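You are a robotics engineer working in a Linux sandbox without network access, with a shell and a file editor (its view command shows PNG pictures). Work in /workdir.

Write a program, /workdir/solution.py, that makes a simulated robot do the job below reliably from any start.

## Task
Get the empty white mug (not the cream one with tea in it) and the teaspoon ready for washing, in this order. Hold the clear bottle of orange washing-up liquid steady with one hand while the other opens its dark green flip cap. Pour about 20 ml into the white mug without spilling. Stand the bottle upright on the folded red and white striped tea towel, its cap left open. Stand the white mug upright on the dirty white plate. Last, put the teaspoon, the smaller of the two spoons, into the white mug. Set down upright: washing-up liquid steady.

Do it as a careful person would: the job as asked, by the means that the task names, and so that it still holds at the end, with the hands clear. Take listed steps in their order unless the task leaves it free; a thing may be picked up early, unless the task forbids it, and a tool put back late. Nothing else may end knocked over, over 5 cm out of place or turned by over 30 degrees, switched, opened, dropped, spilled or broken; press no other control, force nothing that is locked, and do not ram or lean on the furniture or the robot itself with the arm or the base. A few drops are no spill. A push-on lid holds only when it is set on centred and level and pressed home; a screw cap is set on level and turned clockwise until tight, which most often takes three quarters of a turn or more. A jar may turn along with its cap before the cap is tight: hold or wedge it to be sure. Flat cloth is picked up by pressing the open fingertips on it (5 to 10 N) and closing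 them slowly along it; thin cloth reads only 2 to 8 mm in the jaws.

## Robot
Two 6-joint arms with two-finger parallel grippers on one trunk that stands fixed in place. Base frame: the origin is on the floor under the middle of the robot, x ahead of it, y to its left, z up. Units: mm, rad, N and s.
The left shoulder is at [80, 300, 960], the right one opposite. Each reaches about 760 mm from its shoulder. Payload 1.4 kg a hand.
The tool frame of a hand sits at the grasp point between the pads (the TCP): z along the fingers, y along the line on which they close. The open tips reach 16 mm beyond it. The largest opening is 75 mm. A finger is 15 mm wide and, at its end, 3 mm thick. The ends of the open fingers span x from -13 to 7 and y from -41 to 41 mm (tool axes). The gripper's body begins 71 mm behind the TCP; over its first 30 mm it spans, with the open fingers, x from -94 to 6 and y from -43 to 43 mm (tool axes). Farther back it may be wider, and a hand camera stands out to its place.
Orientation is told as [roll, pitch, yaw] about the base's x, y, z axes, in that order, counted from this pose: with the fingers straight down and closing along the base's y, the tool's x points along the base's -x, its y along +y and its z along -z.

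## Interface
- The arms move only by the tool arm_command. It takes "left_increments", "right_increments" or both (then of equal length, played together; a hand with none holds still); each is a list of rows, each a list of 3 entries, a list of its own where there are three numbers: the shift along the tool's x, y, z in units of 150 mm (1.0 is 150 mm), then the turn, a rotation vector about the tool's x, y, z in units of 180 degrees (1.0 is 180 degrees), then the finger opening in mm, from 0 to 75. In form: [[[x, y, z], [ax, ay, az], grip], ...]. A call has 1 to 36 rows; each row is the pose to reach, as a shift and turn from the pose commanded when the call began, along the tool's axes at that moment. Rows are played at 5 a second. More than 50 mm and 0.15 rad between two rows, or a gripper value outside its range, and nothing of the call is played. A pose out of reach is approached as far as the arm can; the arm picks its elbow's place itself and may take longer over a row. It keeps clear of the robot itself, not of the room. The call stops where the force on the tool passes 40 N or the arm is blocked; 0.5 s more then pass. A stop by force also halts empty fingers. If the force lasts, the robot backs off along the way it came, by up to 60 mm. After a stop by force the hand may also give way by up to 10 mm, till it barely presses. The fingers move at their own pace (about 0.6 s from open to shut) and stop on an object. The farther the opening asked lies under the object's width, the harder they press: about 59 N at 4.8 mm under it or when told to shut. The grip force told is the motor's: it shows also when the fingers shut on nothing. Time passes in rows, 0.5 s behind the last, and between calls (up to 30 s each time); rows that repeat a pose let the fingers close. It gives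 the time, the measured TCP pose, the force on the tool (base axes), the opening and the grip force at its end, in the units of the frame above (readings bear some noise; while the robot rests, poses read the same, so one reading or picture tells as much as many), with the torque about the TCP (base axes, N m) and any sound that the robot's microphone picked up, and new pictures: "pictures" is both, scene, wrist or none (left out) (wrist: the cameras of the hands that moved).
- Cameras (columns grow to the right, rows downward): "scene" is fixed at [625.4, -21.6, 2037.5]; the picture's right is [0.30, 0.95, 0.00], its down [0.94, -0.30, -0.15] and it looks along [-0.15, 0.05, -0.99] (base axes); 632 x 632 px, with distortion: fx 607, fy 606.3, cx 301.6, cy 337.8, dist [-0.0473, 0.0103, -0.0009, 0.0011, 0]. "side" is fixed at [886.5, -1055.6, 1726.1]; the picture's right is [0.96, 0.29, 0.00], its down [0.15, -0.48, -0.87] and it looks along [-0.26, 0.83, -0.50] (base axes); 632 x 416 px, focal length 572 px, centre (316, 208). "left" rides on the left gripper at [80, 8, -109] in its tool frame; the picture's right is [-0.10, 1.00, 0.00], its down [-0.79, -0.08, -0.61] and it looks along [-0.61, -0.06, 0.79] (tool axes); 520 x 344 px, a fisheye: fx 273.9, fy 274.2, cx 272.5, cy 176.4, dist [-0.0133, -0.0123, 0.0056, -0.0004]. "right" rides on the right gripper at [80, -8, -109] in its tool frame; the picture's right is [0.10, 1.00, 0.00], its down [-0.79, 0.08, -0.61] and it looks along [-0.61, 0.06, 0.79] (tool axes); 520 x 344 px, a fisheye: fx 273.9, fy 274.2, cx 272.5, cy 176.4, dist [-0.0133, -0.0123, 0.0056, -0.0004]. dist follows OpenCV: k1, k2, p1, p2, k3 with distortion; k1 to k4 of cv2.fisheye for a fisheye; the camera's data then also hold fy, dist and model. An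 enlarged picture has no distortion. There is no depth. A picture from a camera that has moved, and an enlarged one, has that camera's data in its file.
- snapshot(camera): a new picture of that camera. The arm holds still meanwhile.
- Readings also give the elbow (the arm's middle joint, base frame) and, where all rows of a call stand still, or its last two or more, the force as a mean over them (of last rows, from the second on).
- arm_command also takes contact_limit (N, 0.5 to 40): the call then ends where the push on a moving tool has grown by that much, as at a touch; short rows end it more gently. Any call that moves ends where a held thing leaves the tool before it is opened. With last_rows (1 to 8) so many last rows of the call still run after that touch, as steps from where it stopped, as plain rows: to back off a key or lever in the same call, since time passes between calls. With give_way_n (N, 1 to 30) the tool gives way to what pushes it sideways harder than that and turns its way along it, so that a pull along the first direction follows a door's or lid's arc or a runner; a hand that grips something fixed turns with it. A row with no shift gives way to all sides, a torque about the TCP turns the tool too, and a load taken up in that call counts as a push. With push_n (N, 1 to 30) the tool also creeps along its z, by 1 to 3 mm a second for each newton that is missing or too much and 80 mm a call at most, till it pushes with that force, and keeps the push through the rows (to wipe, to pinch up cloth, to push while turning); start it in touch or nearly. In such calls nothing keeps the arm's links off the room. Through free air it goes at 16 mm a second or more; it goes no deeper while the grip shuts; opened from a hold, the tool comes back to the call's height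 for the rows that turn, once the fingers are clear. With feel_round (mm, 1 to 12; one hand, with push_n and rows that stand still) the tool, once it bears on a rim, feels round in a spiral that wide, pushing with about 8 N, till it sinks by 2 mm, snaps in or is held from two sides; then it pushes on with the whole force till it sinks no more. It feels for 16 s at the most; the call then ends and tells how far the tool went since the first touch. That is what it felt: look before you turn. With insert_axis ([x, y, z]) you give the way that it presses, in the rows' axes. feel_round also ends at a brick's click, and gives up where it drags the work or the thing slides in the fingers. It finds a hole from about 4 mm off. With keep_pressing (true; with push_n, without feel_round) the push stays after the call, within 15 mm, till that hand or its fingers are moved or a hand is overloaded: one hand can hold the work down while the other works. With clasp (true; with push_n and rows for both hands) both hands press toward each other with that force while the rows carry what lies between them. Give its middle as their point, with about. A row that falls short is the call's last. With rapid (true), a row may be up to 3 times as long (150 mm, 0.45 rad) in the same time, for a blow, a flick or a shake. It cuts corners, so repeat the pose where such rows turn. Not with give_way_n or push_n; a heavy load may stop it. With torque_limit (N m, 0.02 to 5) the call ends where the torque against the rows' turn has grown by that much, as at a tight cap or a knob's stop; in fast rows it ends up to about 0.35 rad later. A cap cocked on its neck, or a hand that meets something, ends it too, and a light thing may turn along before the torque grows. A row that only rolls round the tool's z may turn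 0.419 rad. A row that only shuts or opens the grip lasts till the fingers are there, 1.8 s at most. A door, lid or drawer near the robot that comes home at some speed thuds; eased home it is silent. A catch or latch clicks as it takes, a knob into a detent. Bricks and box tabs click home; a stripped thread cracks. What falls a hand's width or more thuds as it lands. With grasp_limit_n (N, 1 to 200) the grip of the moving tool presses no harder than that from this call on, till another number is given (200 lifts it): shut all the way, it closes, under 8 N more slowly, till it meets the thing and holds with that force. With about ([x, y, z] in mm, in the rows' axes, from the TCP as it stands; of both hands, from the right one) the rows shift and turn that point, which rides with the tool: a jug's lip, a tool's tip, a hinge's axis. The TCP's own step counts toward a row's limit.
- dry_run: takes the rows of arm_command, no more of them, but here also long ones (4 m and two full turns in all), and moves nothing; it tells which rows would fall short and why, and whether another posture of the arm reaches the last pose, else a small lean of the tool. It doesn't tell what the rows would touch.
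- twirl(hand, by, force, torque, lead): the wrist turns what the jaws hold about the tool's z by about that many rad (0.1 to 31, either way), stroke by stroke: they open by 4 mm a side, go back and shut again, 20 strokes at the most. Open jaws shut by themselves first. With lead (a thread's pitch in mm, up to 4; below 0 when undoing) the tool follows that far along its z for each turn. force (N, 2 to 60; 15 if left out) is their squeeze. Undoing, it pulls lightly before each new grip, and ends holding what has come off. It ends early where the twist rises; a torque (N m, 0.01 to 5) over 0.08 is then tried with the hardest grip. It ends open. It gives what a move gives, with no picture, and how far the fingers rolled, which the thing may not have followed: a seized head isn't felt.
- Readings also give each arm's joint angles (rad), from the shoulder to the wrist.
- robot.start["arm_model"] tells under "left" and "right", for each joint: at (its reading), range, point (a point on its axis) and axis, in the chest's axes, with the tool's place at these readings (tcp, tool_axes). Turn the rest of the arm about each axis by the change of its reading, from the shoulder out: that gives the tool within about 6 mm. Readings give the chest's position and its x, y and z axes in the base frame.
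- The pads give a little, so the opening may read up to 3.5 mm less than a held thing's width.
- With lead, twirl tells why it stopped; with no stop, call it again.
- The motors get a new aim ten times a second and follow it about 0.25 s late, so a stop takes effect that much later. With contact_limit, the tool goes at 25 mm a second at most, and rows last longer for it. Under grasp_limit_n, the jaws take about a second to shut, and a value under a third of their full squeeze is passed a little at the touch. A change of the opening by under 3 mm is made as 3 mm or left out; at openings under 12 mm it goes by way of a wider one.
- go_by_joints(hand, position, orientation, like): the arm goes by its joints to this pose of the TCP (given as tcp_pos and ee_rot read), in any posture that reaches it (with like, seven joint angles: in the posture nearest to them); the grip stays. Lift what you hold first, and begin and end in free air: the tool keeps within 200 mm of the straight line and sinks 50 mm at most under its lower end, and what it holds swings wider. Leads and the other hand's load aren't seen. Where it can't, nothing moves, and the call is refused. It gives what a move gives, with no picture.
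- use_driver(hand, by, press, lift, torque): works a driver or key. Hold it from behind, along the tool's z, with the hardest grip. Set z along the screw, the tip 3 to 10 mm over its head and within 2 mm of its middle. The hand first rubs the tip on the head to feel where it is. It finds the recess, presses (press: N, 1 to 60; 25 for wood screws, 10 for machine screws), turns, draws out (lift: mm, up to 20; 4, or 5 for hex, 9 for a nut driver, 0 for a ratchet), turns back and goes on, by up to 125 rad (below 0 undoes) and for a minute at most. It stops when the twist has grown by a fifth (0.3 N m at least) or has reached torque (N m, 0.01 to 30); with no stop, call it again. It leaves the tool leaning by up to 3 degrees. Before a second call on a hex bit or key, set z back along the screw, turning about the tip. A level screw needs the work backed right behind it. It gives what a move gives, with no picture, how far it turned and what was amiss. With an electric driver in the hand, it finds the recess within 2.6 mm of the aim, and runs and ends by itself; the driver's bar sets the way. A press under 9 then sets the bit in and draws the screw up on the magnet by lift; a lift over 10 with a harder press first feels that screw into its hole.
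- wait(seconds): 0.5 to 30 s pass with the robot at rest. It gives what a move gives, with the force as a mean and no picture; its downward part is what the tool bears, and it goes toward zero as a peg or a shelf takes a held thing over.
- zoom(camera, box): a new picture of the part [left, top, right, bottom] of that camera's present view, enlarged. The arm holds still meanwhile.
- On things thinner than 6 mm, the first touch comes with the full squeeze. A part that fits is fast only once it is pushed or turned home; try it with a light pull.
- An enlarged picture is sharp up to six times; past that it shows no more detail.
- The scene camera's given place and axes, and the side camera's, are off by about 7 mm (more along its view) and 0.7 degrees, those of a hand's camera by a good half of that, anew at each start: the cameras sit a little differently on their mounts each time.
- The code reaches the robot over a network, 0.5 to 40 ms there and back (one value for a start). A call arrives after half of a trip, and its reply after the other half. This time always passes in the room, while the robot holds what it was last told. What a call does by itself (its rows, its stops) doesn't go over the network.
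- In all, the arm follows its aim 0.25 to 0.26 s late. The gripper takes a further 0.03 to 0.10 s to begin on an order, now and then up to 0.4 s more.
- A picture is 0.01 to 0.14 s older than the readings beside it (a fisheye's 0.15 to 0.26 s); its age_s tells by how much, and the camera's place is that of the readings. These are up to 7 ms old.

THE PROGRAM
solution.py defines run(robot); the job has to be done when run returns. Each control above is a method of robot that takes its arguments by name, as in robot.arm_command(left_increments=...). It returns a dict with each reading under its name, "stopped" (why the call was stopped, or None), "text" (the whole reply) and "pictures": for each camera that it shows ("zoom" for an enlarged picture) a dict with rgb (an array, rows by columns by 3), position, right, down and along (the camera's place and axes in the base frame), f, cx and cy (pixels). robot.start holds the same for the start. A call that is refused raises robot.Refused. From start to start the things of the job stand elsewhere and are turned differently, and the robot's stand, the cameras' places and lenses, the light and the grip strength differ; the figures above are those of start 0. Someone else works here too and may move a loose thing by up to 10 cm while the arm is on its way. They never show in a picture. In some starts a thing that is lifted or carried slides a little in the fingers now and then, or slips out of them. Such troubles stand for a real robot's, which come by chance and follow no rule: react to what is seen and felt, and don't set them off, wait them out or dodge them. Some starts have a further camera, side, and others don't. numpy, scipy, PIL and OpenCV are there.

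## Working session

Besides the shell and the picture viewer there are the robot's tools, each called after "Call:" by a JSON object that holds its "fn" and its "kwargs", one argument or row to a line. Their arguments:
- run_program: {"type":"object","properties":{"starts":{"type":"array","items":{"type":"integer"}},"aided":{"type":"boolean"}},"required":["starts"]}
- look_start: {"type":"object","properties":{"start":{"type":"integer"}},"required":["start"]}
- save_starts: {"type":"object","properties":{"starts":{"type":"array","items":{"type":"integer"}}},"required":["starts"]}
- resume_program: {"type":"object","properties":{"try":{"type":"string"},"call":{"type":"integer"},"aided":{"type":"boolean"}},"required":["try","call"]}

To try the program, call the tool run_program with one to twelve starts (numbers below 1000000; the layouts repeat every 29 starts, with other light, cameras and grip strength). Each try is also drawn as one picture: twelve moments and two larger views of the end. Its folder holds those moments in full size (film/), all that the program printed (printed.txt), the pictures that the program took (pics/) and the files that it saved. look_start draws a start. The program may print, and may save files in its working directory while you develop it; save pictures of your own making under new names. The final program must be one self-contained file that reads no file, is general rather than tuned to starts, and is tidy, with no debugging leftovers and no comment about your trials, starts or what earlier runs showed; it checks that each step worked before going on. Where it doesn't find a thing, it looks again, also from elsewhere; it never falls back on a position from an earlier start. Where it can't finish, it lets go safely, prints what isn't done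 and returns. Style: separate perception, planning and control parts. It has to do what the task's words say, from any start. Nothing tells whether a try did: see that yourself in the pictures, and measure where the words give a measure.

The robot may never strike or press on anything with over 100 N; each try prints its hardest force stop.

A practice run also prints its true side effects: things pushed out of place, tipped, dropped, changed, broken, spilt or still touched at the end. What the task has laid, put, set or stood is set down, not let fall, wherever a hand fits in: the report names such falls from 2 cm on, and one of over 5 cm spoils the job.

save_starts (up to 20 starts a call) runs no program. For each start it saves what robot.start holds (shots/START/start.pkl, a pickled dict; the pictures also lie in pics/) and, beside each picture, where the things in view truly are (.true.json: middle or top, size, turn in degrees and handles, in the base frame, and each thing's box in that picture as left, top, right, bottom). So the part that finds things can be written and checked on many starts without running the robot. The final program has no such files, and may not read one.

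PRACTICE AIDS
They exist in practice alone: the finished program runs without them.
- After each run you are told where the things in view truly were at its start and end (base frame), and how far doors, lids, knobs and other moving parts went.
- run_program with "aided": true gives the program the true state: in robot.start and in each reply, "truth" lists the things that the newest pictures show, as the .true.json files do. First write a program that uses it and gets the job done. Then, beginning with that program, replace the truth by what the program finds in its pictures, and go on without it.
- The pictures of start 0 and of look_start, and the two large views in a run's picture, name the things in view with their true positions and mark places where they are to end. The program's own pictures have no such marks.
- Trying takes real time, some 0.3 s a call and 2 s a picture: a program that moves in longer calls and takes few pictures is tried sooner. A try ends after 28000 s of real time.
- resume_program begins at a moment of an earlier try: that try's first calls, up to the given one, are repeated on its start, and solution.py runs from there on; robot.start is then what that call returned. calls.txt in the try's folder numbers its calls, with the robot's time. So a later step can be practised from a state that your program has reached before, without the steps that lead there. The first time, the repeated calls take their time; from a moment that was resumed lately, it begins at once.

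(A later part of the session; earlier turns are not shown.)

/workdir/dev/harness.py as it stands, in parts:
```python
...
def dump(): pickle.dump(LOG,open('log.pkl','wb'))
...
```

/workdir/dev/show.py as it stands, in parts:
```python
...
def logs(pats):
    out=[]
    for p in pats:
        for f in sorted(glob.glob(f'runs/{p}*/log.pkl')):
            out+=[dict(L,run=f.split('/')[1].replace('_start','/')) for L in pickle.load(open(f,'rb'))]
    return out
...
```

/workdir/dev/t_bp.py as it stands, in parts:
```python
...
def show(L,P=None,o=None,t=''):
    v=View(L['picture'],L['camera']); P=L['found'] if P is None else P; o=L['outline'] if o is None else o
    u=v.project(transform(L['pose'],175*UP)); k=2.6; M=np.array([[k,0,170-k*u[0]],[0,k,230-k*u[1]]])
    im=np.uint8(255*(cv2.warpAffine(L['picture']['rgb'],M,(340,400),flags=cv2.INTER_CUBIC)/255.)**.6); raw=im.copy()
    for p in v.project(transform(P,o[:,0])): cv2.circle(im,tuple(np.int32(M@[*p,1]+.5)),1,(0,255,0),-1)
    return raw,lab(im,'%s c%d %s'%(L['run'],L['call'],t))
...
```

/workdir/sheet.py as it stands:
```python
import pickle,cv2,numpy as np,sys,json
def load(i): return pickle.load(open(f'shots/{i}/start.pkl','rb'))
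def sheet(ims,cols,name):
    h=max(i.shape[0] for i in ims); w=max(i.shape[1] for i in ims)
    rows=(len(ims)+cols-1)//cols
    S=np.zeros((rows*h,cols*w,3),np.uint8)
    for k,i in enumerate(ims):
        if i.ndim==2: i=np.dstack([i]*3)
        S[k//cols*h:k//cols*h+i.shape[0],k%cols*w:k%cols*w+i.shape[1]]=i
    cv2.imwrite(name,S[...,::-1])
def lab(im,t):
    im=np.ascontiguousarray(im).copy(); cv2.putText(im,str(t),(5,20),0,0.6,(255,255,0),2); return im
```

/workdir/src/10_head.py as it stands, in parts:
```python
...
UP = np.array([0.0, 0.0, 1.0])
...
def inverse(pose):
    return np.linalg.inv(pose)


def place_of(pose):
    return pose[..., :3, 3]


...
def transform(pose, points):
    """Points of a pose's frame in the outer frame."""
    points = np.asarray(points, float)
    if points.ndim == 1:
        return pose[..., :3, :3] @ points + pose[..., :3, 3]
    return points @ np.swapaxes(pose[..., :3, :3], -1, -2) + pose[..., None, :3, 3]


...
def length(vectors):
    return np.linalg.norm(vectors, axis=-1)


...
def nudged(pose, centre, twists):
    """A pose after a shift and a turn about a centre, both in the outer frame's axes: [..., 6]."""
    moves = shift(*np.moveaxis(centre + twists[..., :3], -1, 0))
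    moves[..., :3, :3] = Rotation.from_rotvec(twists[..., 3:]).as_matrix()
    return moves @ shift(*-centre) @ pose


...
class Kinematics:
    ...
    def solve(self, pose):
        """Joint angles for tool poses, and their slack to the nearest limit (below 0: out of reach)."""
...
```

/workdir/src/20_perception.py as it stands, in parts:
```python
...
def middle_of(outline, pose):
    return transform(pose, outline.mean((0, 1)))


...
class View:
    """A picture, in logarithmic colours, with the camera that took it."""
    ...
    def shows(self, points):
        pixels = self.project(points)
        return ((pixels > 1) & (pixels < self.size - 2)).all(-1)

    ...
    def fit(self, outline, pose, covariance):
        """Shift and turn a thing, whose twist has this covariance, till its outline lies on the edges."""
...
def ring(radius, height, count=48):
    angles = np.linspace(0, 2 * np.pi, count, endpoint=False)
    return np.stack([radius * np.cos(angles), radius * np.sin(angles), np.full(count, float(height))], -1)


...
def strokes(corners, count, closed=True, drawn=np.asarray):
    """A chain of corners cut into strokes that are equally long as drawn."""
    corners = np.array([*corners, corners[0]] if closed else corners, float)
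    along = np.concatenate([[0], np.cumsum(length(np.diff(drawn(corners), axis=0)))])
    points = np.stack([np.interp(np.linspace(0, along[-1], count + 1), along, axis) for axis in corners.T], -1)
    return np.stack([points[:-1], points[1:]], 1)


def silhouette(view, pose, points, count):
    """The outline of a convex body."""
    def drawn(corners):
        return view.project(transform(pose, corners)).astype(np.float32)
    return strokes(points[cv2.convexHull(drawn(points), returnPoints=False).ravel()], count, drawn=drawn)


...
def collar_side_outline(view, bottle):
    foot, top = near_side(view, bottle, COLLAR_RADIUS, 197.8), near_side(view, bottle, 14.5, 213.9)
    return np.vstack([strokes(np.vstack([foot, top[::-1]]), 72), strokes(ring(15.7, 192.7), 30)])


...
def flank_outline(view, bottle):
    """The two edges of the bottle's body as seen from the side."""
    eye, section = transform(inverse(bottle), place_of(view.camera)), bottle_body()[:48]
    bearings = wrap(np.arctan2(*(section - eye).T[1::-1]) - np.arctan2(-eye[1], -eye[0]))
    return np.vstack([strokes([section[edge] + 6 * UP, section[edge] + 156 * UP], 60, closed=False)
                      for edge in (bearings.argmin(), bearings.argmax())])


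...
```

```bash
cd /workdir && cat src/40_control.py; cat dev/t_chi.py dev/t_bp.py; cat dev/harness.py; cat dev/show.py
```

```text
# ======================================================================================
# Control: moving the soft arms
# ======================================================================================

BRISK, STEADY, GENTLE = 36.0, 22.0, 9.0


class Stopped(Trouble):
    """The robot has ended a move by itself."""


class Link:
    """The line to the robot; it keeps the newest readings."""

    def __init__(self, robot):
        self.robot = robot
        self.readings = dict(robot.start)
        self.arms = [Arm(self, side) for side in ("left", "right")]

    def attempt(self, control, **arguments):
        """The reply to a call, or None if it is refused."""
        try:
            reply = getattr(self.robot, control)(**arguments)
        except self.robot.Refused:
            return None
        self.readings.update(reply)
        return reply

    def call(self, control, **arguments):
        reply = self.attempt(control, **arguments)
        if reply is None:
            raise Trouble(f"{control} was refused")
        return reply


class Arm:
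    """Follows joint paths, aiming beyond them by what friction and the load take away."""

    STIFFNESS = np.array([40.0, 40.0, 40.0, 10.0, 10.0, 10.0])
    FRICTION = np.array([4.0, 9.0, 8.0, 9.0, 6.0, 6.0]) / 1000
    ROCKING = np.outer(np.linspace(2.5, 0, 11) * (-1) ** np.arange(11), FRICTION * [1, 1, -1, 1, 1, 1])
    MOST_BIAS, ROWS_PER_CALL, TURN_PER_MM = 0.025, 36, 0.0036

    def __init__(self, link, side):
        self.link, self.side = link, side
        self.nominal, self.model = (Kinematics(side, link.readings["chest position"]) for _ in range(2))
        self.aim = self.joints
        self.bias = np.zeros(6)
        self.heading = np.zeros(6)
        self.opening = 75.0
        self.weight, self.weight_centre = 0.0, np.zeros(3)
        self.held, self.grasp, self.width = None, None, None
        self.lifted = self.slipped = False

    @property
    def joints(self):
        return np.delete(np.array(self.link.readings[self.side + "_joint angles"]), 2)

    @property
    def pose(self):
        return self.model.pose(self.joints)

    @property
    def gap(self):
        return self.link.readings[self.side + "_opening"]

    @property
    def laden(self):
        return self.weight > 1

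    def sag(self, joints):
        """How far each joint gives under one newton of load."""
        return -self.model.jacobian(joints, self.weight_centre)[..., 2] / 1000 / self.STIFFNESS

    def follow(self, path, pace=STEADY, weight=None, free=True):
        """Follow a joint path. weight is the load at its end; free says that nothing is touched there."""
        before, self.weight = self.weight, self.weight if weight is None else weight
        path = self._paced(path, pace)
        weights = np.linspace(before, self.weight, len(path) + 1)[1:]
        self._play(path + self._lead(path) - weights[:, None] * self.sag(path))
        if free:
            if not self.laden and abs(path[-1] - self.joints).max() > 0.02:
                self._hop(self.aim)
            self._learn(path[-1] - self.joints)

    def trace(self, poses, pace=STEADY, **options):
        path, slack = self.model.solve(poses)
        if slack.min() < -0.12:
            raise Trouble(f"the {self.side} hand cannot reach along its way")
        self.follow(path, pace, **options)

    def glide(self, pose, pace=STEADY, **options):
        self.trace(straight(self.pose, pose), pace, **options)

    def settle(self, pose, tolerance=2.0):
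        """Come to rest within tolerance of a pose in free air. A light hand rocks its joints out of their friction."""
        for _ in range(3 if self.laden else 5):
            miss = inverse(self.pose) @ pose
            distance = length(place_of(miss))
            if distance < tolerance and length(rotation_vector(miss)) < max(0.02, tolerance / 120):
                return
            if self.laden or distance > 8:
                self.glide(pose, GENTLE)
            else:
                goal, self.heading = self.model.solve(pose)[0], np.zeros(6)
                self._play_rows(goal + self.bias + self.ROCKING)
                self._learn(goal - self.joints)

    def touch_down(self, pose, above, yielding=3.5):
        """Sink toward a pose in steps, from that far above it, till the hand trails by yielding more than it did."""
        self.glide(shift(z=above) @ pose, GENTLE, free=False)
        lags = [place_of(self.pose - pose)[2] - above]
        for height in np.arange(above - 5, -27, -5):
            self.trace(straight(shift(z=height + 5) @ pose, shift(z=height) @ pose), GENTLE, free=False)
            lags.append(place_of(self.pose - pose)[2] - height)
            if lags[-1] > max(min(lags), 0) + yielding:
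                break

    def bear_down(self, depth):
        """Give up the load's weight and aim that much lower than the hand is."""
        self.glide(shift(z=-depth) @ self.pose, GENTLE, weight=0.0, free=False)

    def beat(self, poses):
        """Pass through these poses at five a second."""
        path = self.model.solve(poses)[0]
        self._play_rows(path + self._lead(path) - self.weight * self.sag(path), rapid=True)

    def fingers(self, opening, squeeze=200):
        self.opening = float(opening)
        self._send(np.array([self.aim] * 3), grasp_limit_n=squeeze)

    def take(self, name, grasp):
        self.held, self.grasp, self.width = name, grasp, self.gap
        self.lifted = self.slipped = False

    def release(self, opening):
        self.held, self.weight = None, 0.0
        self.fingers(opening)

    def regain(self):
        """A stop leaves the motors' aim unknown: set it anew, so that the arm stays where it is."""
        self.aim = self.joints
        self._go_by_joints(self.joints + self.bias - self.weight * self.sag(self.joints))

    def _play(self, aims):
        """Rows take the lag of a laden arm for a blockage, so that one goes in hops."""
        if not self.laden:
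            return self._play_rows(aims)
        for aim in aims:
            if not self._hop(aim):
                self._play_rows([aim])

    def _play_rows(self, aims, rapid=False):
        """Send the motors through these joint angles, one row each where a row can step that far."""
        aims = np.vstack([self.aim, aims])
        travel, spin = self._steps(aims)
        parts = np.ceil(np.maximum(travel / 48, spin / 0.145).clip(1e-9) / (3 if rapid else 1)).astype(int)
        rows = np.concatenate([np.linspace(a, b, n + 1)[1:] for a, b, n in zip(aims, aims[1:], parts)])
        for batch in np.array_split(rows, -(-len(rows) // self.ROWS_PER_CALL)):
            self._send(batch, rapid=rapid)

    def _send(self, aims, **options):
        rows = [[(place_of(move) / 150).tolist(), (rotation_vector(move) / np.pi).tolist(), self.opening]
                for move in inverse(self.nominal.pose(self.aim)) @ self.nominal.pose(aims)]
        reply = self.link.call("arm_command", **{self.side + "_increments": rows}, **options)
        self.aim = aims[-1]
        self._check(reply)

    def _hop(self, aim):
        """Set the motors' aim outright, and tell whether the robot allowed it."""
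        reply = self._go_by_joints(aim)
        if reply:
            self._check(reply)
        return bool(reply)

    def _go_by_joints(self, aim):
        pose = self.nominal.pose(aim)
        angles = Rotation.from_matrix(pose[:3, :3] * [-1, 1, -1]).as_euler("xyz")
        reply = self.link.attempt("go_by_joints", hand=self.side, position=place_of(pose).tolist(),
                                  orientation=angles.tolist(), like=np.insert(aim, 2, 0).tolist())
        if reply:
            self.aim = aim
        return reply

    def _check(self, reply):
        slipped = self.held and not self.slipped and self.gap < max(self.width - 8, 0.8)
        if slipped:
            self.slipped = True
        if reply["stopped"]:
            for arm in self.link.arms:
                arm.regain()
        if slipped:
            raise Trouble(f"the {self.held} has slipped")
        if reply["stopped"]:
            raise Stopped(f"the {self.side} arm {reply['stopped']}")

    def _learn(self, miss):
        """Put a miss down to the load as far as it fits, and else to a bias of the joints."""
        if self.laden:
            sag = self.sag(self.joints)
            extra = -0.6 * (sag @ miss) / (sag @ sag)
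            self.weight, miss = self.weight + extra, miss + extra * sag
        self.bias = (self.bias + 0.5 * miss).clip(-self.MOST_BIAS, self.MOST_BIAS)

    def _steps(self, path):
        poses = self.nominal.pose(path)
        moves = inverse(poses[:-1]) @ poses[1:]
        return length(place_of(moves)), length(rotation_vector(moves))

    def _paced(self, path, pace):
        """The path in rows of at most pace mm, eased at both ends, or in somewhat longer hops."""
        travel, spin = self._steps(path)
        along = np.concatenate([[0], np.cumsum(np.maximum(travel, spin / self.TURN_PER_MM) + 1e-6)])
        if self.laden or along[-1] < 6:
            speed = np.ones(int(along[-1] / pace / 1.5) + 1)
        else:
            rows = np.arange(int(along[-1] / pace + 2.5))
            speed = np.minimum(np.minimum(rows, rows[::-1]) + 1, 3)
        marks = np.cumsum(speed) / speed.sum() * along[-1]
        return np.stack([np.interp(marks, along, joint) for joint in path.T], -1)

    def _lead(self, path):
        """The learnt bias, and a lead over friction in the way that each joint last moved."""
        last, leads = self.joints, []
        for joints in path:
            moving = abs(joints - last) > 0.0015
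            self.heading = np.where(moving, np.sign(joints - last), self.heading)
            last = np.where(moving, joints, last)
            leads.append(self.bias + self.FRICTION * (1 + self.weight / 5) * self.heading)
        return np.array(leads)


exec(open('dev/show.py').read().split("if __name__")[0]); exec(open('dev/show.py').read().split("'view/a.png')")[1])
np.set_printoptions(precision=1,suppress=True,linewidth=200)
import collections
R=collections.defaultdict(list)
for f in sorted(glob.glob('runs/04[6-9]*/log.pkl')+glob.glob('runs/05[01]*/log.pkl')):
    for L in pickle.load(open(f,'rb')):
        if L['name']=='pour' or L.get('score',0)<.3 or 'hand' not in L: continue
        v=View(L['picture'],L['camera']); I=v.information(L['outline'],L['found']); S=L['args'][0]; t=L['twist']
        d=length(place_of(inverse(L['found'])@L['hand'])[:2]); kind=L['name']+('' if L['name']!='bottle' else '-at' if d<25 else '-poised' if d<75 else '-far')
        R[kind].append((round(float(t@np.linalg.solve(np.eye(6)+I@S,I)@t),1),f.split('/')[1].replace('_start','/')+':%d'%L['call'],round(L['score'],2),t[:3].round().astype(int).tolist()))
for k,r in R.items(): print(k,len(r),np.percentile([x[0] for x in r],[50,90,98]),sorted(r,reverse=True)[:4])
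exec(open('dev/show.py').read().split("if __name__")[0]); exec(open('dev/show.py').read().split("'view/a.png')")[1])
def show(L,P=None,o=None,t=''):
    v=View(L['picture'],L['camera']); P=L['found'] if P is None else P; o=L['outline'] if o is None else o
    u=v.project(transform(L['pose'],175*UP)); k=2.6; M=np.array([[k,0,170-k*u[0]],[0,k,230-k*u[1]]])
    im=np.uint8(255*(cv2.warpAffine(L['picture']['rgb'],M,(340,400),flags=cv2.INTER_CUBIC)/255.)**.6); raw=im.copy()
    for p in v.project(transform(P,o[:,0])): cv2.circle(im,tuple(np.int32(M@[*p,1]+.5)),1,(0,255,0),-1)
    return raw,lab(im,'%s c%d %s'%(L['run'],L['call'],t))
if __name__=='__main__':
    ims=[]
    for r,c in (('049_start43',24),('050_start72',24),('051_start64',104),('051_start64',108),('051_start66',23),('051_start76',20)):
        Ls=[L for L in logs([r]) if L['name']=='bottle']; L=min(Ls,key=lambda L:abs(L['call']-c)); ims+=show(L)
    sheet(ims,4,'view/a.png')

# ---- harness
import pickle,time,traceback
np.set_printoptions(precision=1,suppress=True,linewidth=200)
LOUD=0; LOG=[]; TRUTH={}
def truth_of(reply):
    for t in reply.get('truth') or []:
        k={'washing-up liquid bottle':'bottle','folded tea towel':'towel','side plate':'plate','teaspoon':'spoon','flip lid':'lid'}.get(t['name'],t['name'])
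        if k=='mug' and ('tea' in str(t) or t.get('_skip')): continue
        if k=='mug':
            if any(u is not t and u['name']=='mug' and reply['truth'].index(u)<reply['truth'].index(t) for u in reply['truth']): continue
            if 'mug' in TRUTH and length(np.subtract(t['centre'],TRUTH['mug']['centre']))>250 and length(np.subtract(t['centre'],TRUTH['plate']['centre']))>120: continue
        TRUTH[k]=t
_call=Link.attempt
def call(self,control,**kw):
    t=self.readings['t']; r=_call(self,control,**kw); call.n+=1; call.t=self.readings['t']
    if r is None: say('REFUSED',control,kw.get('hand'),np.array(kw.get('position',[])))
    else: truth_of(r)
    return r
call.n=0; call.t=0; Link.attempt=call
TR=open('trace.txt','w')
def traced(name):
    old=getattr(Arm,name)
    def send(self,moves,**o):
        aj=moves[-1] if name=='_send' else moves; aim=self.nominal.pose(aj); import sys; f=sys._getframe(1); names=[]
        while f and len(names)<8: names.append(f.f_code.co_name); f=f.f_back
        try: return old(self,moves,**o)
        finally:
            R=self.link.readings; p=self.nominal.pose(self.joints)
            print(call.n,'%.1f'%call.t,self.side[0],len(moves) if name=='_send' else 'H','<'.join(n for n in names if n not in('new','_play','_play_rows','_hop','follow','trace','lift_','sv','send')),'at',place_of(p),hd(p),'lag',place_of(aim-p),np.degrees(aj-self.joints),'q',np.degrees(self.joints).astype(int),'w %.1f'%self.weight,'b',np.degrees(self.bias),'F',np.array(R[self.side+'_force']),'gap',self.gap,R['stopped'] or '',T(self.held) if self.held else '',file=TR,flush=True)
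    setattr(Arm,name,send)
traced('_send'); traced('_go_by_joints')
SAID=open('said.txt','w')
def say(*a):
    print('[%d %.0fs]'%(call.n,call.t),*a,file=SAID,flush=True)
    if a[0] in ('TROUBLE','NOTSEEN','BEAT rows'): print('[%d]'%call.n,*a)
_fit=View.fit
def fit(self,outline,pose,*a,**k):
    s=_fit(self,outline,pose,*a,**k); fit.last=dict(picture=self.picture,camera=self.camera,outline=outline,pose=pose,args=a,found=s.pose,score=s.score,twist=s.twist); return s
View.fit=fit
_sight=Eyes.sight
def sight(self,arm,name,*a,**k):
    before=arm.pose
    try: return _sight(self,arm,name,*a,**k)
    finally:
        L=dict(fit.last,name=name,side=arm.side,call=call.n,hand=before,lid=self.scene.lid_angle); LOG.append(L); t=L['twist']
        if L['score']<.4 or learn.chi>12 or LOUD: say('sight',arm.side,name,'%.2f'%L['score'],t[:3],np.degrees(t[3:]),'sd',np.sqrt(L['args'][0].diagonal()[:3]),'chi %.0f'%learn.chi)
Eyes.sight=sight
def dump(): pickle.dump(LOG,open('log.pkl','wb'))
_learn=Calibration.learn
def learn(self,model,joints,s,*a,**k):
    S=self.doubt(model,joints,s.centre); learn.chi=s.twist@np.linalg.solve(np.eye(6)+s.information@S,s.information)@s.twist
    return _learn(self,model,joints,s,*a,**k)
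learn.chi=-1; Calibration.learn=learn
def T(name):
    t=TRUTH.get(name,{}); return '%s@%s y%s t%s'%(name,np.array(t.get('centre',[])).astype(int),t.get('yaw'),t.get('tilt'))
def desc(p): return '(%d,%d,%d,%d)'%(*place_of(p),np.degrees(yaw_of(p)))
def hd(p): return 'y%d p%d'%(np.degrees(np.arctan2(p[1,2],p[0,2])),np.degrees(np.arcsin(-p[2,2])))
def wrapm(cls,name,after):
    old=getattr(cls,name)
    def new(self,*a,**k):
        r=old(self,*a,**k); after(self,r,*a,**k); return r
    setattr(cls,name,new)
_T=Trouble.__init__
def ti(self,*a): _T(self,*a); say('TROUBLE',*a)
Trouble.__init__=ti
wrapm(Job,'grip',lambda j,r,arm,name,g:say('gripped',arm.side,name,'NECK'*bool(by_collar(g)),hd(arm.pose),'gap',arm.gap,'miss',place_of(inverse(j.scene.poses[name]@g)@arm.pose)))
wrapm(Job,'set_down',lambda j,r,arm,spot,*a:say('set',arm.held,desc(spot),'miss',place_of(arm.pose@inverse(arm.grasp))-place_of(spot)))
LASTN={}
def noted(e,r,name,s):
    o=LASTN.get(name); LASTN[name]=s.pose
    if r and o is not None and length(place_of(o-s.pose))<4 and s.lid in (None,0): return
    if r and o is not None and length(place_of(o-s.pose))<4 and LASTN.get('lid')==s.lid: return
    if s.lid is not None: LASTN['lid']=s.lid
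    say('note' if r else 'NOTSEEN',name,desc(s.pose),'%.2f'%s.score,'' if s.lid is None else 'lid %d'%np.degrees(s.lid),T(name).split('@')[1] if name in('bottle','mug','spoon') else '')
wrapm(Eyes,'note',noted)
_mf=mug_floor
def mug_floor(view,mug):
    fl=_mf(view,mug); rim=transform(mug, ring(MUG_RADIUS - 1.6, MUG_HEIGHT)); t=np.percentile(warmth(view.colours(fl)),95) - np.median(warmth(view.colours(rim)))
    if abs(t-LASTN.get('tint',9))>.08: say('tint %.2f n%d'%(t,len(fl)))
    LASTN['tint']=t; return fl
def mm(e,r):
    if 'mouth' in LASTN: c=r-LASTN['mouth']; say('mouth change %.3f'%np.mean(abs(c-np.median(c,0)).max(-1)>.3))
    LASTN['mouth']=r
wrapm(Eyes,'mug_mouth',mm)
_cf=Eyes.confirm
def cf(self,name,balls):
    pic=self.picture; keep=[]
    self.picture=lambda c:(keep.append(pic(c)),keep[-1])[1]
    try: _cf(self,name,balls)
    finally:
        del self.picture; view,pose=View(keep[0]),self.scene.poses[name]; o=outline_of(name,view,pose); o=o[unhidden(view,transform(pose,o[:,0]),balls)]
        say('confirm',name,len(o),*(['%.2f/%.2f'%(view.agreement(o,pose,1.5),self.overview.agreement(o,pose,1.5))] if len(o) else []))
Eyes.confirm=cf
_lift=Job.lift
def lift(self,arm):
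    was=arm.lifted; _lift(self,arm)
    if not was: say('lifted',arm.held,'w %.1f'%arm.weight,'z',(arm.pose@inverse(arm.grasp))[2,3].round(),'gap',arm.gap)
Job.lift=lift
_wp=Eyes.watch_pouring
def wp(self,arm):
    try: _wp(self,arm)
    finally: L=dict(fit.last,name='pour',call=call.n); LOG.append(L); say('watch %.2f'%L['score'],L['twist'][:3],np.degrees(L['twist'][3:]))
Eyes.watch_pouring=wp
wrapm(Arm,'fingers',lambda a,r,o,*x,**k:o==0 and __import__('sys')._getframe(2).f_code.co_name=='pinch_lid' and say('pinch',a.gap))
wrapm(Eyes,'look_at_lid',lambda e,r:say('lid %d'%np.degrees(e.scene.lid_angle)))
_sv=Job.survey
def sv(self,*a,**k):
    r=_sv(self,*a,**k)
    if not hasattr(self,'dumped') and 'plate' in TRUTH:
        self.dumped=1; sc=self.scene; pickle.dump((dict(sc.poses),sc.clutter,sc.bare,np.r_[place_of(sc.poses['plate'])[:2]-TRUTH['plate']['centre'][:2],0]),open('scene.pkl','wb'))
    return r
Job.survey=sv
def run(robot):
    truth_of(robot.start); t0=time.process_time()
    try: j=Job(robot); j.run()
    except SystemExit: pass
    finally: dump(); say('cpu %.0f'%(time.process_time()-t0))
import sys,glob
for f in ('10_head','20_perception'): exec(open(f'src/{f}.py').read())
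from sheet import *
def logs(pats):
    out=[]
    for p in pats:
        for f in sorted(glob.glob(f'runs/{p}*/log.pkl')):
            out+=[dict(L,run=f.split('/')[1].replace('_start','/')) for L in pickle.load(open(f,'rb'))]
    return out
def draw(L,found=None,outline=None,text=None,size=316,rad_=None):
    v=View(L['picture'],L['camera']); o=L['outline']; c=transform(L['pose'],o.mean((0,1))); h=rad_ or min(v.size[1]/2,max(30*v.scale(c),0.8*np.ptp(v.project(transform(L['pose'],o[:,0])),axis=0).max()))
    u=v.project(c); k=size/(2*h); M=np.array([[k,0,size/2-k*u[0]],[0,k,size/2-k*u[1]]]); im=cv2.warpAffine(L['picture']['rgb'],M,(size,size),flags=cv2.INTER_CUBIC); im=np.uint8(255*(im/255.)**.7)
    for P,oo,col in ((L['pose'],o,(255,0,255)),(L['found'] if found is None else found,o if outline is None else outline,(0,255,0))):
        for p in v.project(transform(P,oo[::2,0])): cv2.circle(im,tuple(np.int32(M@[*p,1]+.5)),1,col,-1)
    return lab(im,text or '%s c%d %.2f'%(L['run'],L['call'],L['score']))
if __name__=='__main__':
    Ls=[L for L in logs(sys.argv[2:]) if sys.argv[1] in ('all',L['name'])]
    sheet([draw(L) for L in Ls[:20]],5,'view/a.png')
def pic(f):
    import json
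    d=json.load(open('runs/'+f+'.json')); d['rgb']=np.ascontiguousarray(cv2.imread('runs/'+f+'.png')[...,::-1])
    for k in ('position','right','down','along'): d[k]=np.array(d[k])
    return d
```

```bash
cd /workdir && export PYTHONPATH=$PYTHONPATH:.:dev && python dev/t_bp.py && python dev/t_chi.py
```

```text
mug 154 [1.1 2.9 5.2] [(5.8, '048/6:174', 0.74, [5, -3, -2]), (5.6, '051/104:194', 0.81, [-1, -3, 27]), (5.4, '050/9:274', 0.67, [22, 27, 28]), (5.3, '050/9:231', 0.73, [18, 23, 32])]
plate 72 [ 2.2  5.2 12.5] [(13.3, '050/9:17', 0.9, [2, 27, 29]), (12.9, '051/67:18', 0.87, [2, 27, 30]), (12.0, '046/9:54', 0.83, [4, 25, 29]), (11.7, '046/9:17', 0.89, [4, 23, 29])]
bottle-far 139 [2.4 6.  9.1] [(14.9, '050/36:324', 0.32, [0, -10, -2]), (9.9, '050/48:60', 0.42, [-17, 4, 3]), (9.5, '051/67:94', 0.53, [6, 7, -4]), (9.0, '049/43:21', 0.44, [7, 0, 3])]
bottle-poised 67 [ 1.4  8.9 19.3] [(27.3, '049/43:24', 0.57, [3, -2, -8]), (20.9, '050/36:298', 0.45, [4, 20, -1]), (15.9, '050/72:24', 0.47, [8, 2, -4]), (13.7, '051/64:104', 0.6, [18, 3, 7])]
bottle-at 67 [1.4 3.8 6.2] [(7.5, '050/36:303', 0.5, [3, -7, 3]), (6.5, '050/72:29', 0.58, [-5, -6, -7]), (5.7, '051/64:108', 0.63, [4, -2, -2]), (5.3, '050/44:29', 0.62, [10, -1, 2])]
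cap 136 [0.7 2.5 5.1] [(8.1, '050/36:327', 0.46, [-12, 6, -1]), (5.3, '049/46:95', 0.5, [1, -13, -1]), (5.2, '048/10:97', 0.56, [1, -10, -3]), (5.0, '050/36:259', 0.5, [-10, -4, -1])]
spoon 131 [1.4 3.5 7. ] [(8.5, '048/13:285', 0.44, [5, 10, 2]), (7.7, '048/16:152', 0.54, [1, 0, -12]), (7.7, '048/11:222', 0.5, [15, 4, -4]), (6.5, '051/100:307', 0.54, [1, 10, 4])]
```

View /workdir/view/a.png

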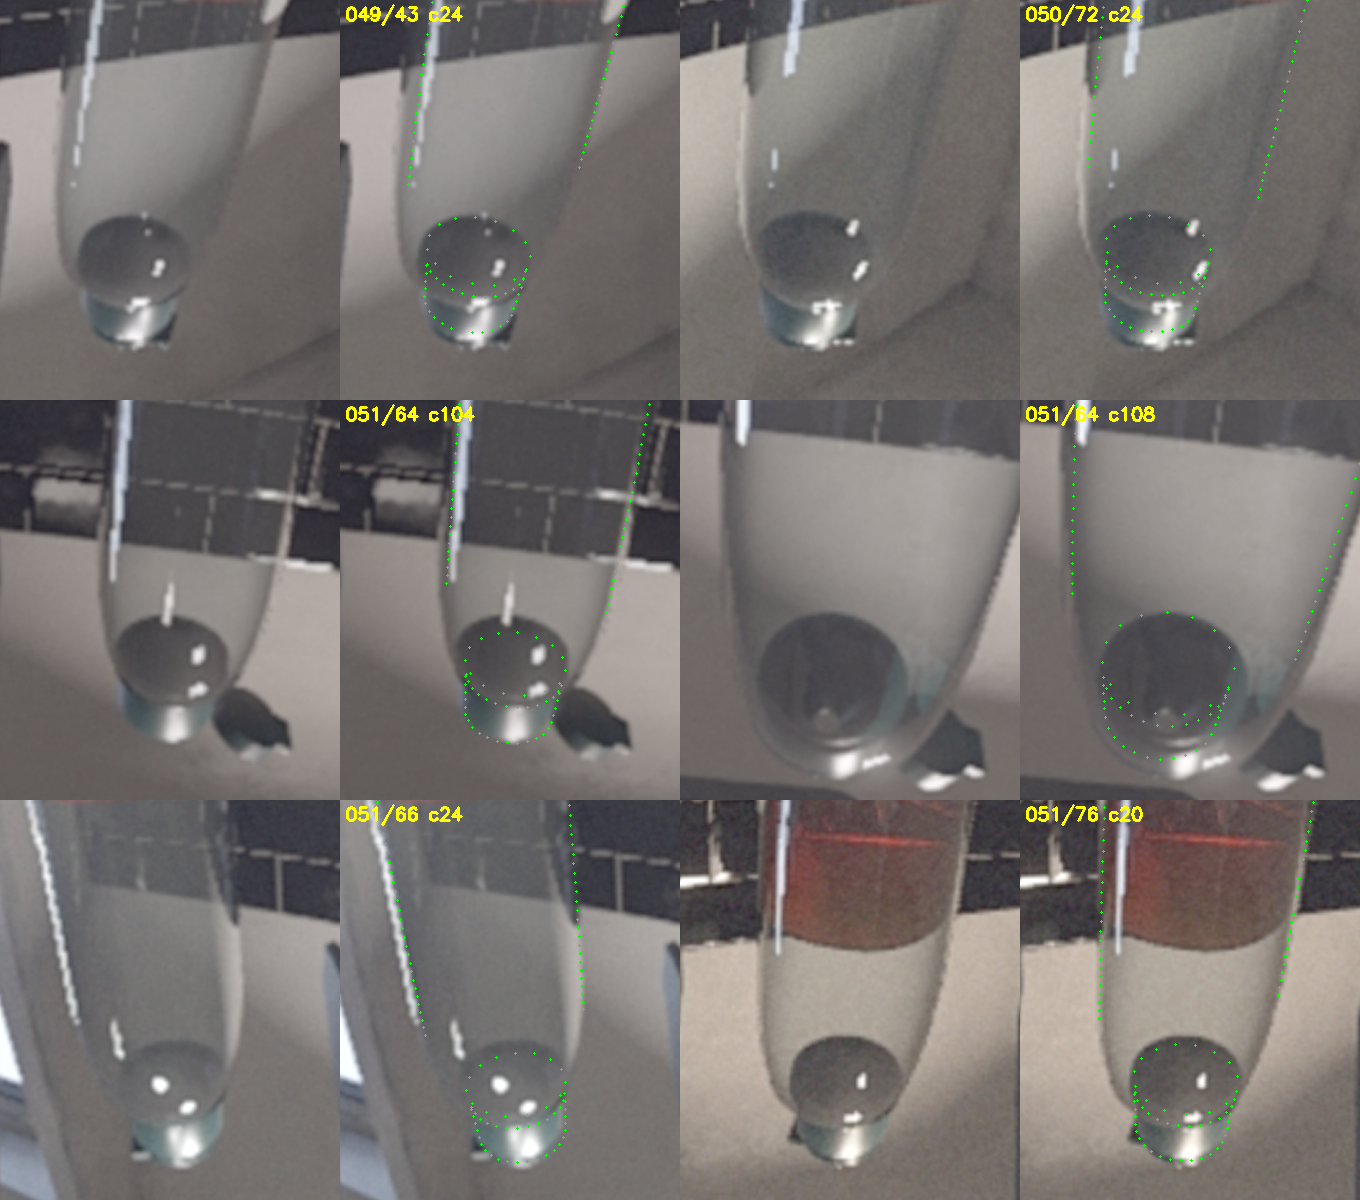

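```bash
cd /workdir && export PYTHONPATH=$PYTHONPATH:.:dev && cat > dev/t_bv.py <<'E'
exec(open('dev/t_bp.py').read().split("if __name__=='__main__':\n    ims")[0])
np.set_printoptions(precision=1,suppress=True,linewidth=200)
import collections,time
def matte(v,n):
    if n:
        v.colour=cv2.morphologyEx(v.colour,cv2.MORPH_OPEN,cv2.getStructuringElement(cv2.MORPH_ELLIPSE,(n,n)))
    return v
def outl(v,p,kind):
    f,c=flank_outline(v,p),collar_side_outline(v,p)
    disc_=strokes(ring(15.7,192.7),60)
    o={'old':lambda:np.vstack([f,c[::2]]),'even':lambda:np.vstack([f,c]),'disc':lambda:np.vstack([f,c[:72:2],disc_]),'disc2':lambda:np.vstack([f[::2],c[:72:2],disc_])}[kind]()
    return o[v.shows(transform(p,o[:,0]))]
def variant(L,n,kind):
    v=matte(View(L['picture'],L['camera']),n); o=outl(v,L['pose'],kind); S=L['args'][0]
    # same centre as logged
    c0=middle_of(L['outline'],L['pose']); c=middle_of(o,L['pose']); d=c-c0; A=np.eye(6); A[:3,3:]=-np.array([[0,-d[2],d[1]],[d[2],0,-d[0]],[-d[1],d[0],0]]); S=A@S@A.T
    s=v.fit(o,L['pose'],S); I=s.information; W=np.linalg.solve(np.eye(6)+I@S,I); t=S@W@s.twist
    g=transform(L['pose'],110*UP); moved=transform(nudged(np.eye(4),s.centre,t),g)-g
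    return dict(chi=s.twist@W@s.twist,score=s.score,moved=moved,found=s.pose,o=o)
def kind_of(L):
    d=length(place_of(inverse(L['found'])@L['hand'])[:2]); return 'at' if d<25 else 'poised' if d<75 else 'far'
if __name__=='__main__':
    Ls=[L for L in logs(['04[6-9]','05[01]']) if L['name']=='bottle' and L['score']>.3]
    out={}
    for var in [tuple(eval(a)) for a in sys.argv[1:]]:
        t0=time.time(); R=collections.defaultdict(list)
        for L in Ls: R[kind_of(L)].append(dict(variant(L,*var),id='%s:%d'%(L['run'],L['call'])))
        for k,r in R.items():
            print(var,k,len(r),'chi',np.percentile([x['chi'] for x in r],[50,90,98]),'moved',np.percentile([length(x['moved']) for x in r],[50,90,98]),'score',np.percentile([x['score']*100 for x in r],[0,5,50]),[(x['id'],round(x['chi'])) for x in sorted(r,key=lambda x:-x['chi'])[:3]],flush=True)
        pickle.dump(dict(R),open('/tmp/bv_%s_%s.pkl'%var,'wb'))
E
grep -n "import pickle" dev/sheet.py dev/show.py | head -2; (python dev/t_bv.py "0,'old'" "7,'old'" "0,'disc'" > /tmp/a.txt 2>&1 & python dev/t_bv.py "7,'disc'" "7,'even'" "7,'disc2'" > /tmp/b.txt 2>&1; wait); cat /tmp/a.txt /tmp/b.txt
```

```text
(0, 'old') far 139 chi [2.4 6.  9.1] moved [ 5.7  9.4 11.7] score [31.  37.3 46.9] [('050/36:324', 15), ('050/48:60', 10), ('051/67:94', 10)]
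(0, 'old') poised 67 chi [ 1.4  8.9 19.3] moved [ 4.   8.6 13.7] score [41.5 49.7 57.7] [('049/43:24', 27), ('050/36:298', 21), ('050/72:24', 16)]
(0, 'old') at 67 chi [1.4 3.8 6.2] moved [3.6 6.1 8.7] score [50.4 52.5 59.2] [('050/36:303', 8), ('050/72:29', 6), ('051/64:108', 6)]
(7, 'old') far 139 chi [ 2.5  8.6 13. ] moved [ 6.1 10.6 13.7] score [26.8 33.5 43.3] [('050/48:60', 15), ('051/67:94', 14), ('050/36:324', 14)]
(7, 'old') poised 67 chi [ 1.9  5.7 11.8] moved [ 4.7  8.1 10. ] score [35.3 39.9 51.9] [('049/43:24', 14), ('050/72:24', 12), ('048/1:24', 11)]
(7, 'old') at 67 chi [2.  5.  8.4] moved [3.9 7.2 9.6] score [42.8 47.4 53.1] [('051/64:108', 10), ('050/36:303', 9), ('048/10:28', 7)]
(0, 'disc') far 139 chi [ 2.5  8.2 14.5] moved [ 5.9 11.  17. ] score [27.  31.2 40.2] [('050/36:324', 18), ('049/35:21', 15), ('046/9:410', 15)]
(0, 'disc') poised 67 chi [ 2.3  5.7 14.1] moved [ 4.8  8.5 10.9] score [34.7 47.9 54.1] [('050/72:24', 15), ('049/43:24', 15), ('048/1:24', 13)]
(0, 'disc') at 67 chi [1.6 3.9 5.8] moved [3.9 6.6 9. ] score [38.6 53.3 58.2] [('050/36:303', 8), ('050/72:29', 6), ('051/61:28', 6)]
(7, 'disc') far 139 chi [ 2.9  9.1 15.9] moved [ 6.5 12.6 19. ] score [19.3 28.7 41.1] [('049/35:99', 24), ('050/44:21', 16), ('051/64:22', 16)]
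(7, 'disc') poised 67 chi [ 2.7  9.2 14.2] moved [ 5.5  9.3 10.7] score [32.4 43.6 50. ] [('051/61:24', 15), ('049/40:24', 14), ('049/43:24', 14)]
(7, 'disc') at 67 chi [ 2.   5.2 10.9] moved [ 4.2  7.4 10.8] score [39.  48.9 53.8] [('050/36:303', 13), ('048/10:28', 12), ('051/64:108', 10)]
(7, 'even') far 139 chi [ 2.3  7.5 11.5] moved [ 5.8 10.  13.1] score [29.1 33.6 40.9] [('050/36:324', 15), ('051/67:94', 13), ('050/48:60', 12)]
(7, 'even') poised 67 chi [ 2.6  7.5 13.8] moved [ 5.1  8.8 12.1] score [33.1 36.8 45.5] [('049/43:24', 15), ('049/40:24', 14), ('048/1:24', 13)]
(7, 'even') at 67 chi [1.9 4.8 7.7] moved [3.9 7.4 8.5] score [34.9 41.1 48.2] [('051/64:108', 10), ('050/36:303', 8), ('049/35:106', 8)]
(7, 'disc2') far 139 chi [ 2.9  8.4 19.7] moved [ 6.4 13.4 21.5] score [15.9 25.4 38.3] [('051/66:21', 25), ('049/35:99', 24), ('046/8:21', 23)]
(7, 'disc2') poised 67 chi [ 4.  10.2 13.5] moved [ 6.1  9.8 12.3] score [30.8 38.2 48.3] [('051/61:24', 15), ('050/72:24', 14), ('049/43:24', 13)]
(7, 'disc2') at 67 chi [2.  5.2 9.2] moved [ 4.4  7.9 11.8] score [24.3 45.2 51.6] [('051/73:33', 15), ('051/61:28', 9), ('048/12:149', 9)]grep: dev/sheet.py: No such file or directory
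```

```bash
cd /workdir && export PYTHONPATH=$PYTHONPATH:.:dev && cat > dev/t_bw.py <<'E'
exec(open('dev/t_bv.py').read().split("if __name__=='__main__':\n    Ls")[0])
kind=sys.argv[1]; vs=sys.argv[2:]
Ls={'%s:%d'%(L['run'],L['call']):L for L in logs(['04[6-9]','05[01]']) if L['name']=='bottle'}
R=[pickle.load(open('/tmp/bv_%s.pkl'%v,'rb'))[kind] for v in vs]
dis=[max(length(a['moved']-b['moved']) for a in rs for b in rs) for rs in zip(*R)]
print(np.percentile(dis,[50,90,98]))
ims=[]
for i in np.argsort(dis)[::-1][:6]:
    L=Ls[R[0][i]['id']]
    for v,r in zip(vs,R): ims.append(cv2.resize(show(L,r[i]['found'],r[i]['o'],v)[1],None,fx=.75,fy=.75,interpolation=cv2.INTER_AREA))
sheet(ims,6,'view/a.png')
E
python dev/t_bw.py poised 0_old 0_disc 7_disc
```

```text
[ 4.7 11.3 15.9]
```

View /workdir/view/a.png

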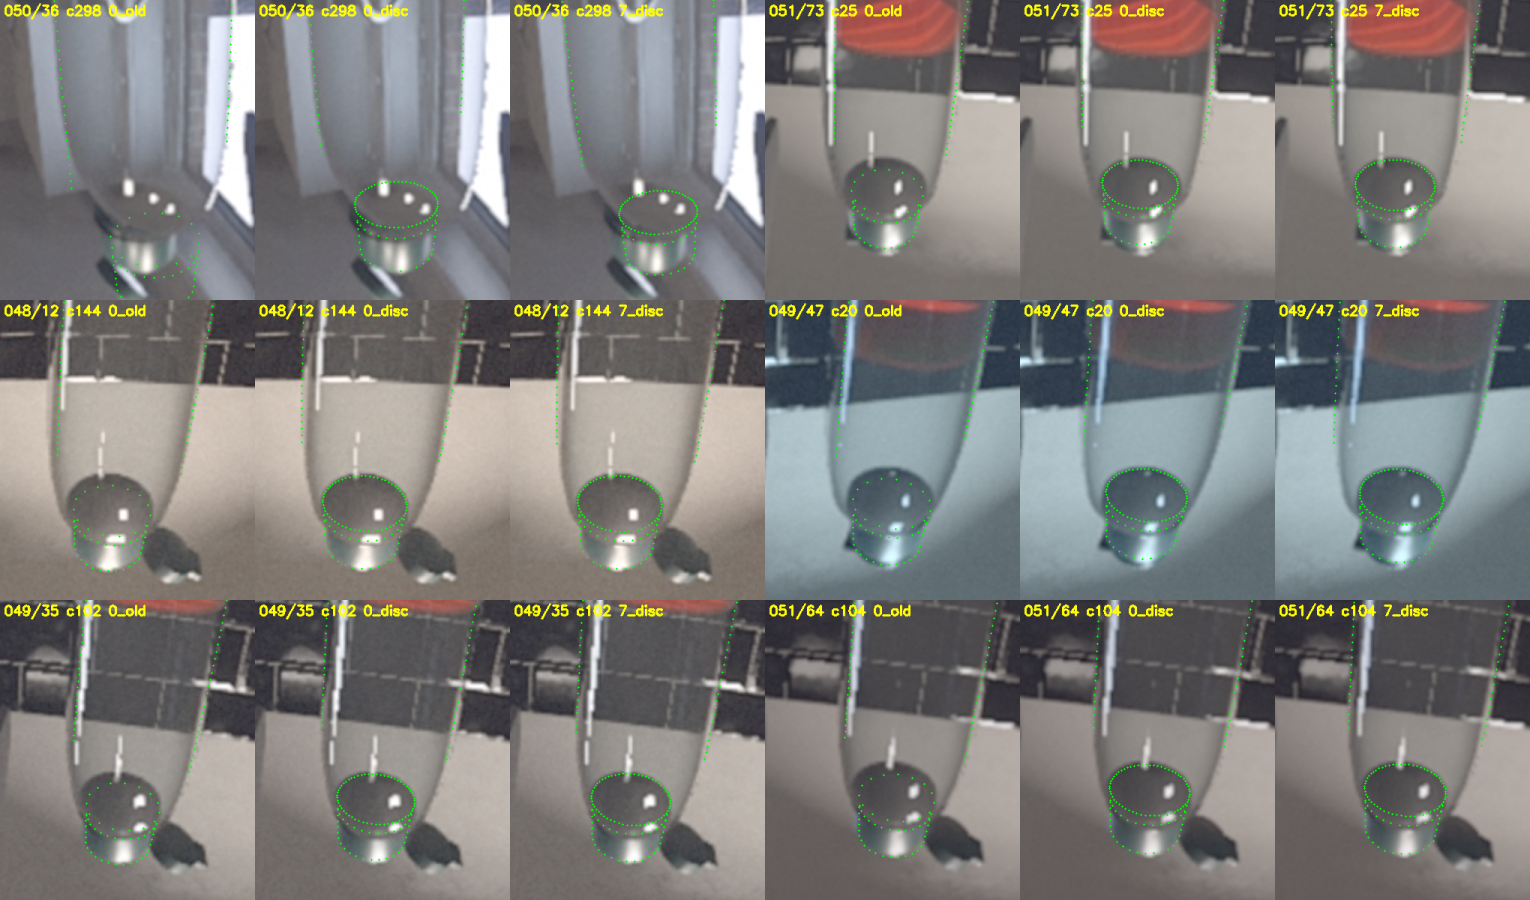

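```bash
cd /workdir && export PYTHONPATH=$PYTHONPATH:.:dev && cat > dev/t_bx.py <<'E'
exec(open('dev/t_bv.py').read().split("if __name__=='__main__':\n    Ls")[0])
Ls=[L for L in logs(['04[6-9]','05[01]']) if L['name']=='bottle' and L['score']>.3 and kind_of(L)!='far'][::2]
def outl(v,p,kind):
    f,c=flank_outline(v,p),collar_side_outline(v,p)
    o=np.vstack([f,c[:72:2],strokes(ring(*kind),60)])
    return o[v.shows(transform(p,o[:,0]))]
for z in eval(sys.argv[1]):
  for r in (15.7,16.5,17.3,18.2,19):
    R=[dict(variant(L,0,(r,z)),k=kind_of(L)) for L in Ls]
    print(r,z,*['%s score %.3f chi %s |'%(k,np.mean([x['score'] for x in R if x['k']==k]),np.percentile([x['chi'] for x in R if x['k']==k],[50,90])) for k in ('poised','at')],flush=True)
E
(python dev/t_bx.py "191,192.7" > /tmp/a.txt 2>&1 & python dev/t_bx.py "194.5,196" > /tmp/b.txt 2>&1; wait); cat /tmp/a.txt /tmp/b.txt
```

```text
numpy/_core/fromnumeric.py:3860: RuntimeWarning: Mean of empty slice.
  return _methods._mean(a, axis=axis, dtype=dtype,
numpy/_core/_methods.py:144: RuntimeWarning: invalid value encountered in scalar divide
  ret = ret.dtype.type(ret / rcount)
Traceback (most recent call last):
  File "/workdir/dev/t_bx.py", line 10, in <module>
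    print(r,z,*['%s score %.3f chi %s |'%(k,np.mean([x['score'] for x in R if x['k']==k]),np.percentile([x['chi'] for x in R if x['k']==k],[50,90])) for k in ('poised','at')],flush=True)
                                                                                          ~~~~~~~~~~~~~^^^^^^^^^^^^^^^^^^^^^^^^^^^^^^^^^^^^^^^^^^^^
IndexError: index -1 is out of bounds for axis 0 with size 0
numpy/_core/fromnumeric.py:3860: RuntimeWarning: Mean of empty slice.
  return _methods._mean(a, axis=axis, dtype=dtype,
numpy/_core/_methods.py:144: RuntimeWarning: invalid value encountered in scalar divide
  ret = ret.dtype.type(ret / rcount)
Traceback (most recent call last):
  File "/workdir/dev/t_bx.py", line 10, in <module>
    print(r,z,*['%s score %.3f chi %s |'%(k,np.mean([x['score'] for x in R if x['k']==k]),np.percentile([x['chi'] for x in R if x['k']==k],[50,90])) for k in ('poised','at')],flush=True)
                                                                                          ~~~~~~~~~~~~~^^^^^^^^^^^^^^^^^^^^^^^^^^^^^^^^^^^^^^^^^^^^
IndexError: index -1 is out of bounds for axis 0 with size 0
```

```bash
cd /workdir && export PYTHONPATH=$PYTHONPATH:.:dev && sed -i "s/!='far'\]\[::2\]/!='far']/" dev/t_bx.py && (python dev/t_bx.py "191,192.7" > /tmp/a.txt 2>&1 & python dev/t_bx.py "194.5,196" > /tmp/b.txt 2>&1; wait); cat /tmp/a.txt /tmp/b.txt
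```

```text
15.7 191 poised score 0.559 chi [1.9 8.2] | at score 0.584 chi [1.1 3.8] |
16.5 191 poised score 0.570 chi [1.5 6.9] | at score 0.596 chi [1.2 3.2] |
17.3 191 poised score 0.572 chi [1.2 8.2] | at score 0.593 chi [1.  2.9] |
18.2 191 poised score 0.565 chi [1.6 8.7] | at score 0.576 chi [1.  3.9] |
19 191 poised score 0.556 chi [2.  8.7] | at score 0.566 chi [1.2 4.2] |
15.7 192.7 poised score 0.542 chi [2.3 5.7] | at score 0.586 chi [1.6 3.9] |
16.5 192.7 poised score 0.558 chi [1.9 5.7] | at score 0.597 chi [1.3 3.8] |
17.3 192.7 poised score 0.562 chi [1.5 8.9] | at score 0.595 chi [1.2 3.6] |
18.2 192.7 poised score 0.559 chi [1.6 8.2] | at score 0.579 chi [1.1 4.9] |
19 192.7 poised score 0.555 chi [1.7 8.8] | at score 0.563 chi [1.1 4.4] |
15.7 194.5 poised score 0.530 chi [2.9 7.2] | at score 0.587 chi [2.3 5.2] |
16.5 194.5 poised score 0.544 chi [2.5 7. ] | at score 0.600 chi [1.8 4.4] |
17.3 194.5 poised score 0.550 chi [1.7 7.2] | at score 0.600 chi [1.4 3.9] |
18.2 194.5 poised score 0.551 chi [1.8 9.1] | at score 0.583 chi [1.6 4. ] |
19 194.5 poised score 0.546 chi [1.7 8.4] | at score 0.562 chi [1.3 4.8] |
15.7 196 poised score 0.521 chi [2.7 8.4] | at score 0.585 chi [3.  6.3] |
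16.5 196 poised score 0.537 chi [2.4 8.4] | at score 0.598 chi [2.3 5.7] |
17.3 196 poised score 0.542 chi [1.8 8.1] | at score 0.599 chi [2.  4.7] |
18.2 196 poised score 0.539 chi [2.  8.3] | at score 0.584 chi [1.9 4.5] |
19 196 poised score 0.534 chi [2.1 8.9] | at score 0.567 chi [1.7 6.1] |
```

```bash
cd /workdir && export PYTHONPATH=$PYTHONPATH:.:dev && cat > dev/t_bx.py <<'E'
exec(open('dev/t_bv.py').read().split("if __name__=='__main__':\n    Ls")[0])
Ls=[L for L in logs(['04[6-9]','05[01]']) if L['name']=='bottle' and L['score']>.3 and kind_of(L)!='far']
def outl(v,p,kind):
    f,c=flank_outline(v,p),collar_side_outline(v,p); r,z0,z1=kind
    o=np.vstack([f,c[:72:2],silhouette(v,p,np.vstack([ring(r,z0),ring(r,z1)]),60)])
    return o[v.shows(transform(p,o[:,0]))]
for kind in eval(sys.argv[1]):
    R=[dict(variant(L,0,kind),k=kind_of(L)) for L in Ls]
    print(kind,*['%s score %.3f chi %s |'%(k,np.mean([x['score'] for x in R if x['k']==k]),np.percentile([x['chi'] for x in R if x['k']==k],[50,90,100])) for k in ('poised','at')],flush=True)
E
(python dev/t_bx.py "[(17,z,z) for z in (186,188,190)]+[(r,188,192) for r in (15.7,16.4,17)]+[(r,186,192) for r in (15.7,16.4)]" > /tmp/a.txt 2>&1 & python dev/t_bx.py "[(r,z,194.5) for r in (15.7,16.4,17) for z in (187,189,191)]" > /tmp/b.txt 2>&1; wait); cat /tmp/a.txt /tmp/b.txt
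```

```text
(17, 186, 186) poised score 0.562 chi [ 2.9  7.6 14.8] | at score 0.605 chi [1.5 3.7 8.8] |
(17, 188, 188) poised score 0.575 chi [ 1.8  7.7 15.6] | at score 0.608 chi [ 1.1  2.9 10.1] |
(17, 190, 190) poised score 0.574 chi [ 1.4  8.2 13.6] | at score 0.599 chi [1.1 3.2 7.9] |
(15.7, 188, 192) poised score 0.572 chi [ 1.5  7.7 15.2] | at score 0.596 chi [1.2 3.6 7.8] |
(16.4, 188, 192) poised score 0.573 chi [ 1.6  8.5 16.4] | at score 0.590 chi [1.1 2.9 7.9] |
(17, 188, 192) poised score 0.570 chi [ 1.9 10.7 17.1] | at score 0.587 chi [1.1 4.3 7.8] |
(15.7, 186, 192) poised score 0.563 chi [ 1.9  9.2 16.4] | at score 0.588 chi [1.1 2.9 7.6] |
(16.4, 186, 192) poised score 0.563 chi [ 2.3  8.9 16.1] | at score 0.583 chi [1.5 4.4 8.7] |
(15.7, 187, 194.5) poised score 0.562 chi [ 1.7  5.8 16. ] | at score 0.578 chi [1.3 4.  7.7] |
(15.7, 189, 194.5) poised score 0.563 chi [ 1.4  7.6 16.1] | at score 0.582 chi [1.  3.6 7.5] |
(15.7, 191, 194.5) poised score 0.557 chi [ 1.7  7.2 15.2] | at score 0.592 chi [1.3 3.8 8.2] |
(16.4, 187, 194.5) poised score 0.569 chi [ 1.9  5.9 16.3] | at score 0.595 chi [1.3 3.7 7.8] |
(16.4, 189, 194.5) poised score 0.572 chi [ 1.5  6.2 16.4] | at score 0.588 chi [1.2 3.5 7.5] |
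(16.4, 191, 194.5) poised score 0.564 chi [ 1.4  5.7 16.7] | at score 0.591 chi [1.1 3.2 8.3] |
(17, 187, 194.5) poised score 0.568 chi [ 2.1  6.7 16.2] | at score 0.599 chi [1.3 3.1 9.4] |
(17, 189, 194.5) poised score 0.575 chi [ 1.6  6.3 16.6] | at score 0.597 chi [1.2 4.1 7.8] |
(17, 191, 194.5) poised score 0.569 chi [ 1.5  5.9 16.8] | at score 0.588 chi [1.2 3.6 7.4] |
```

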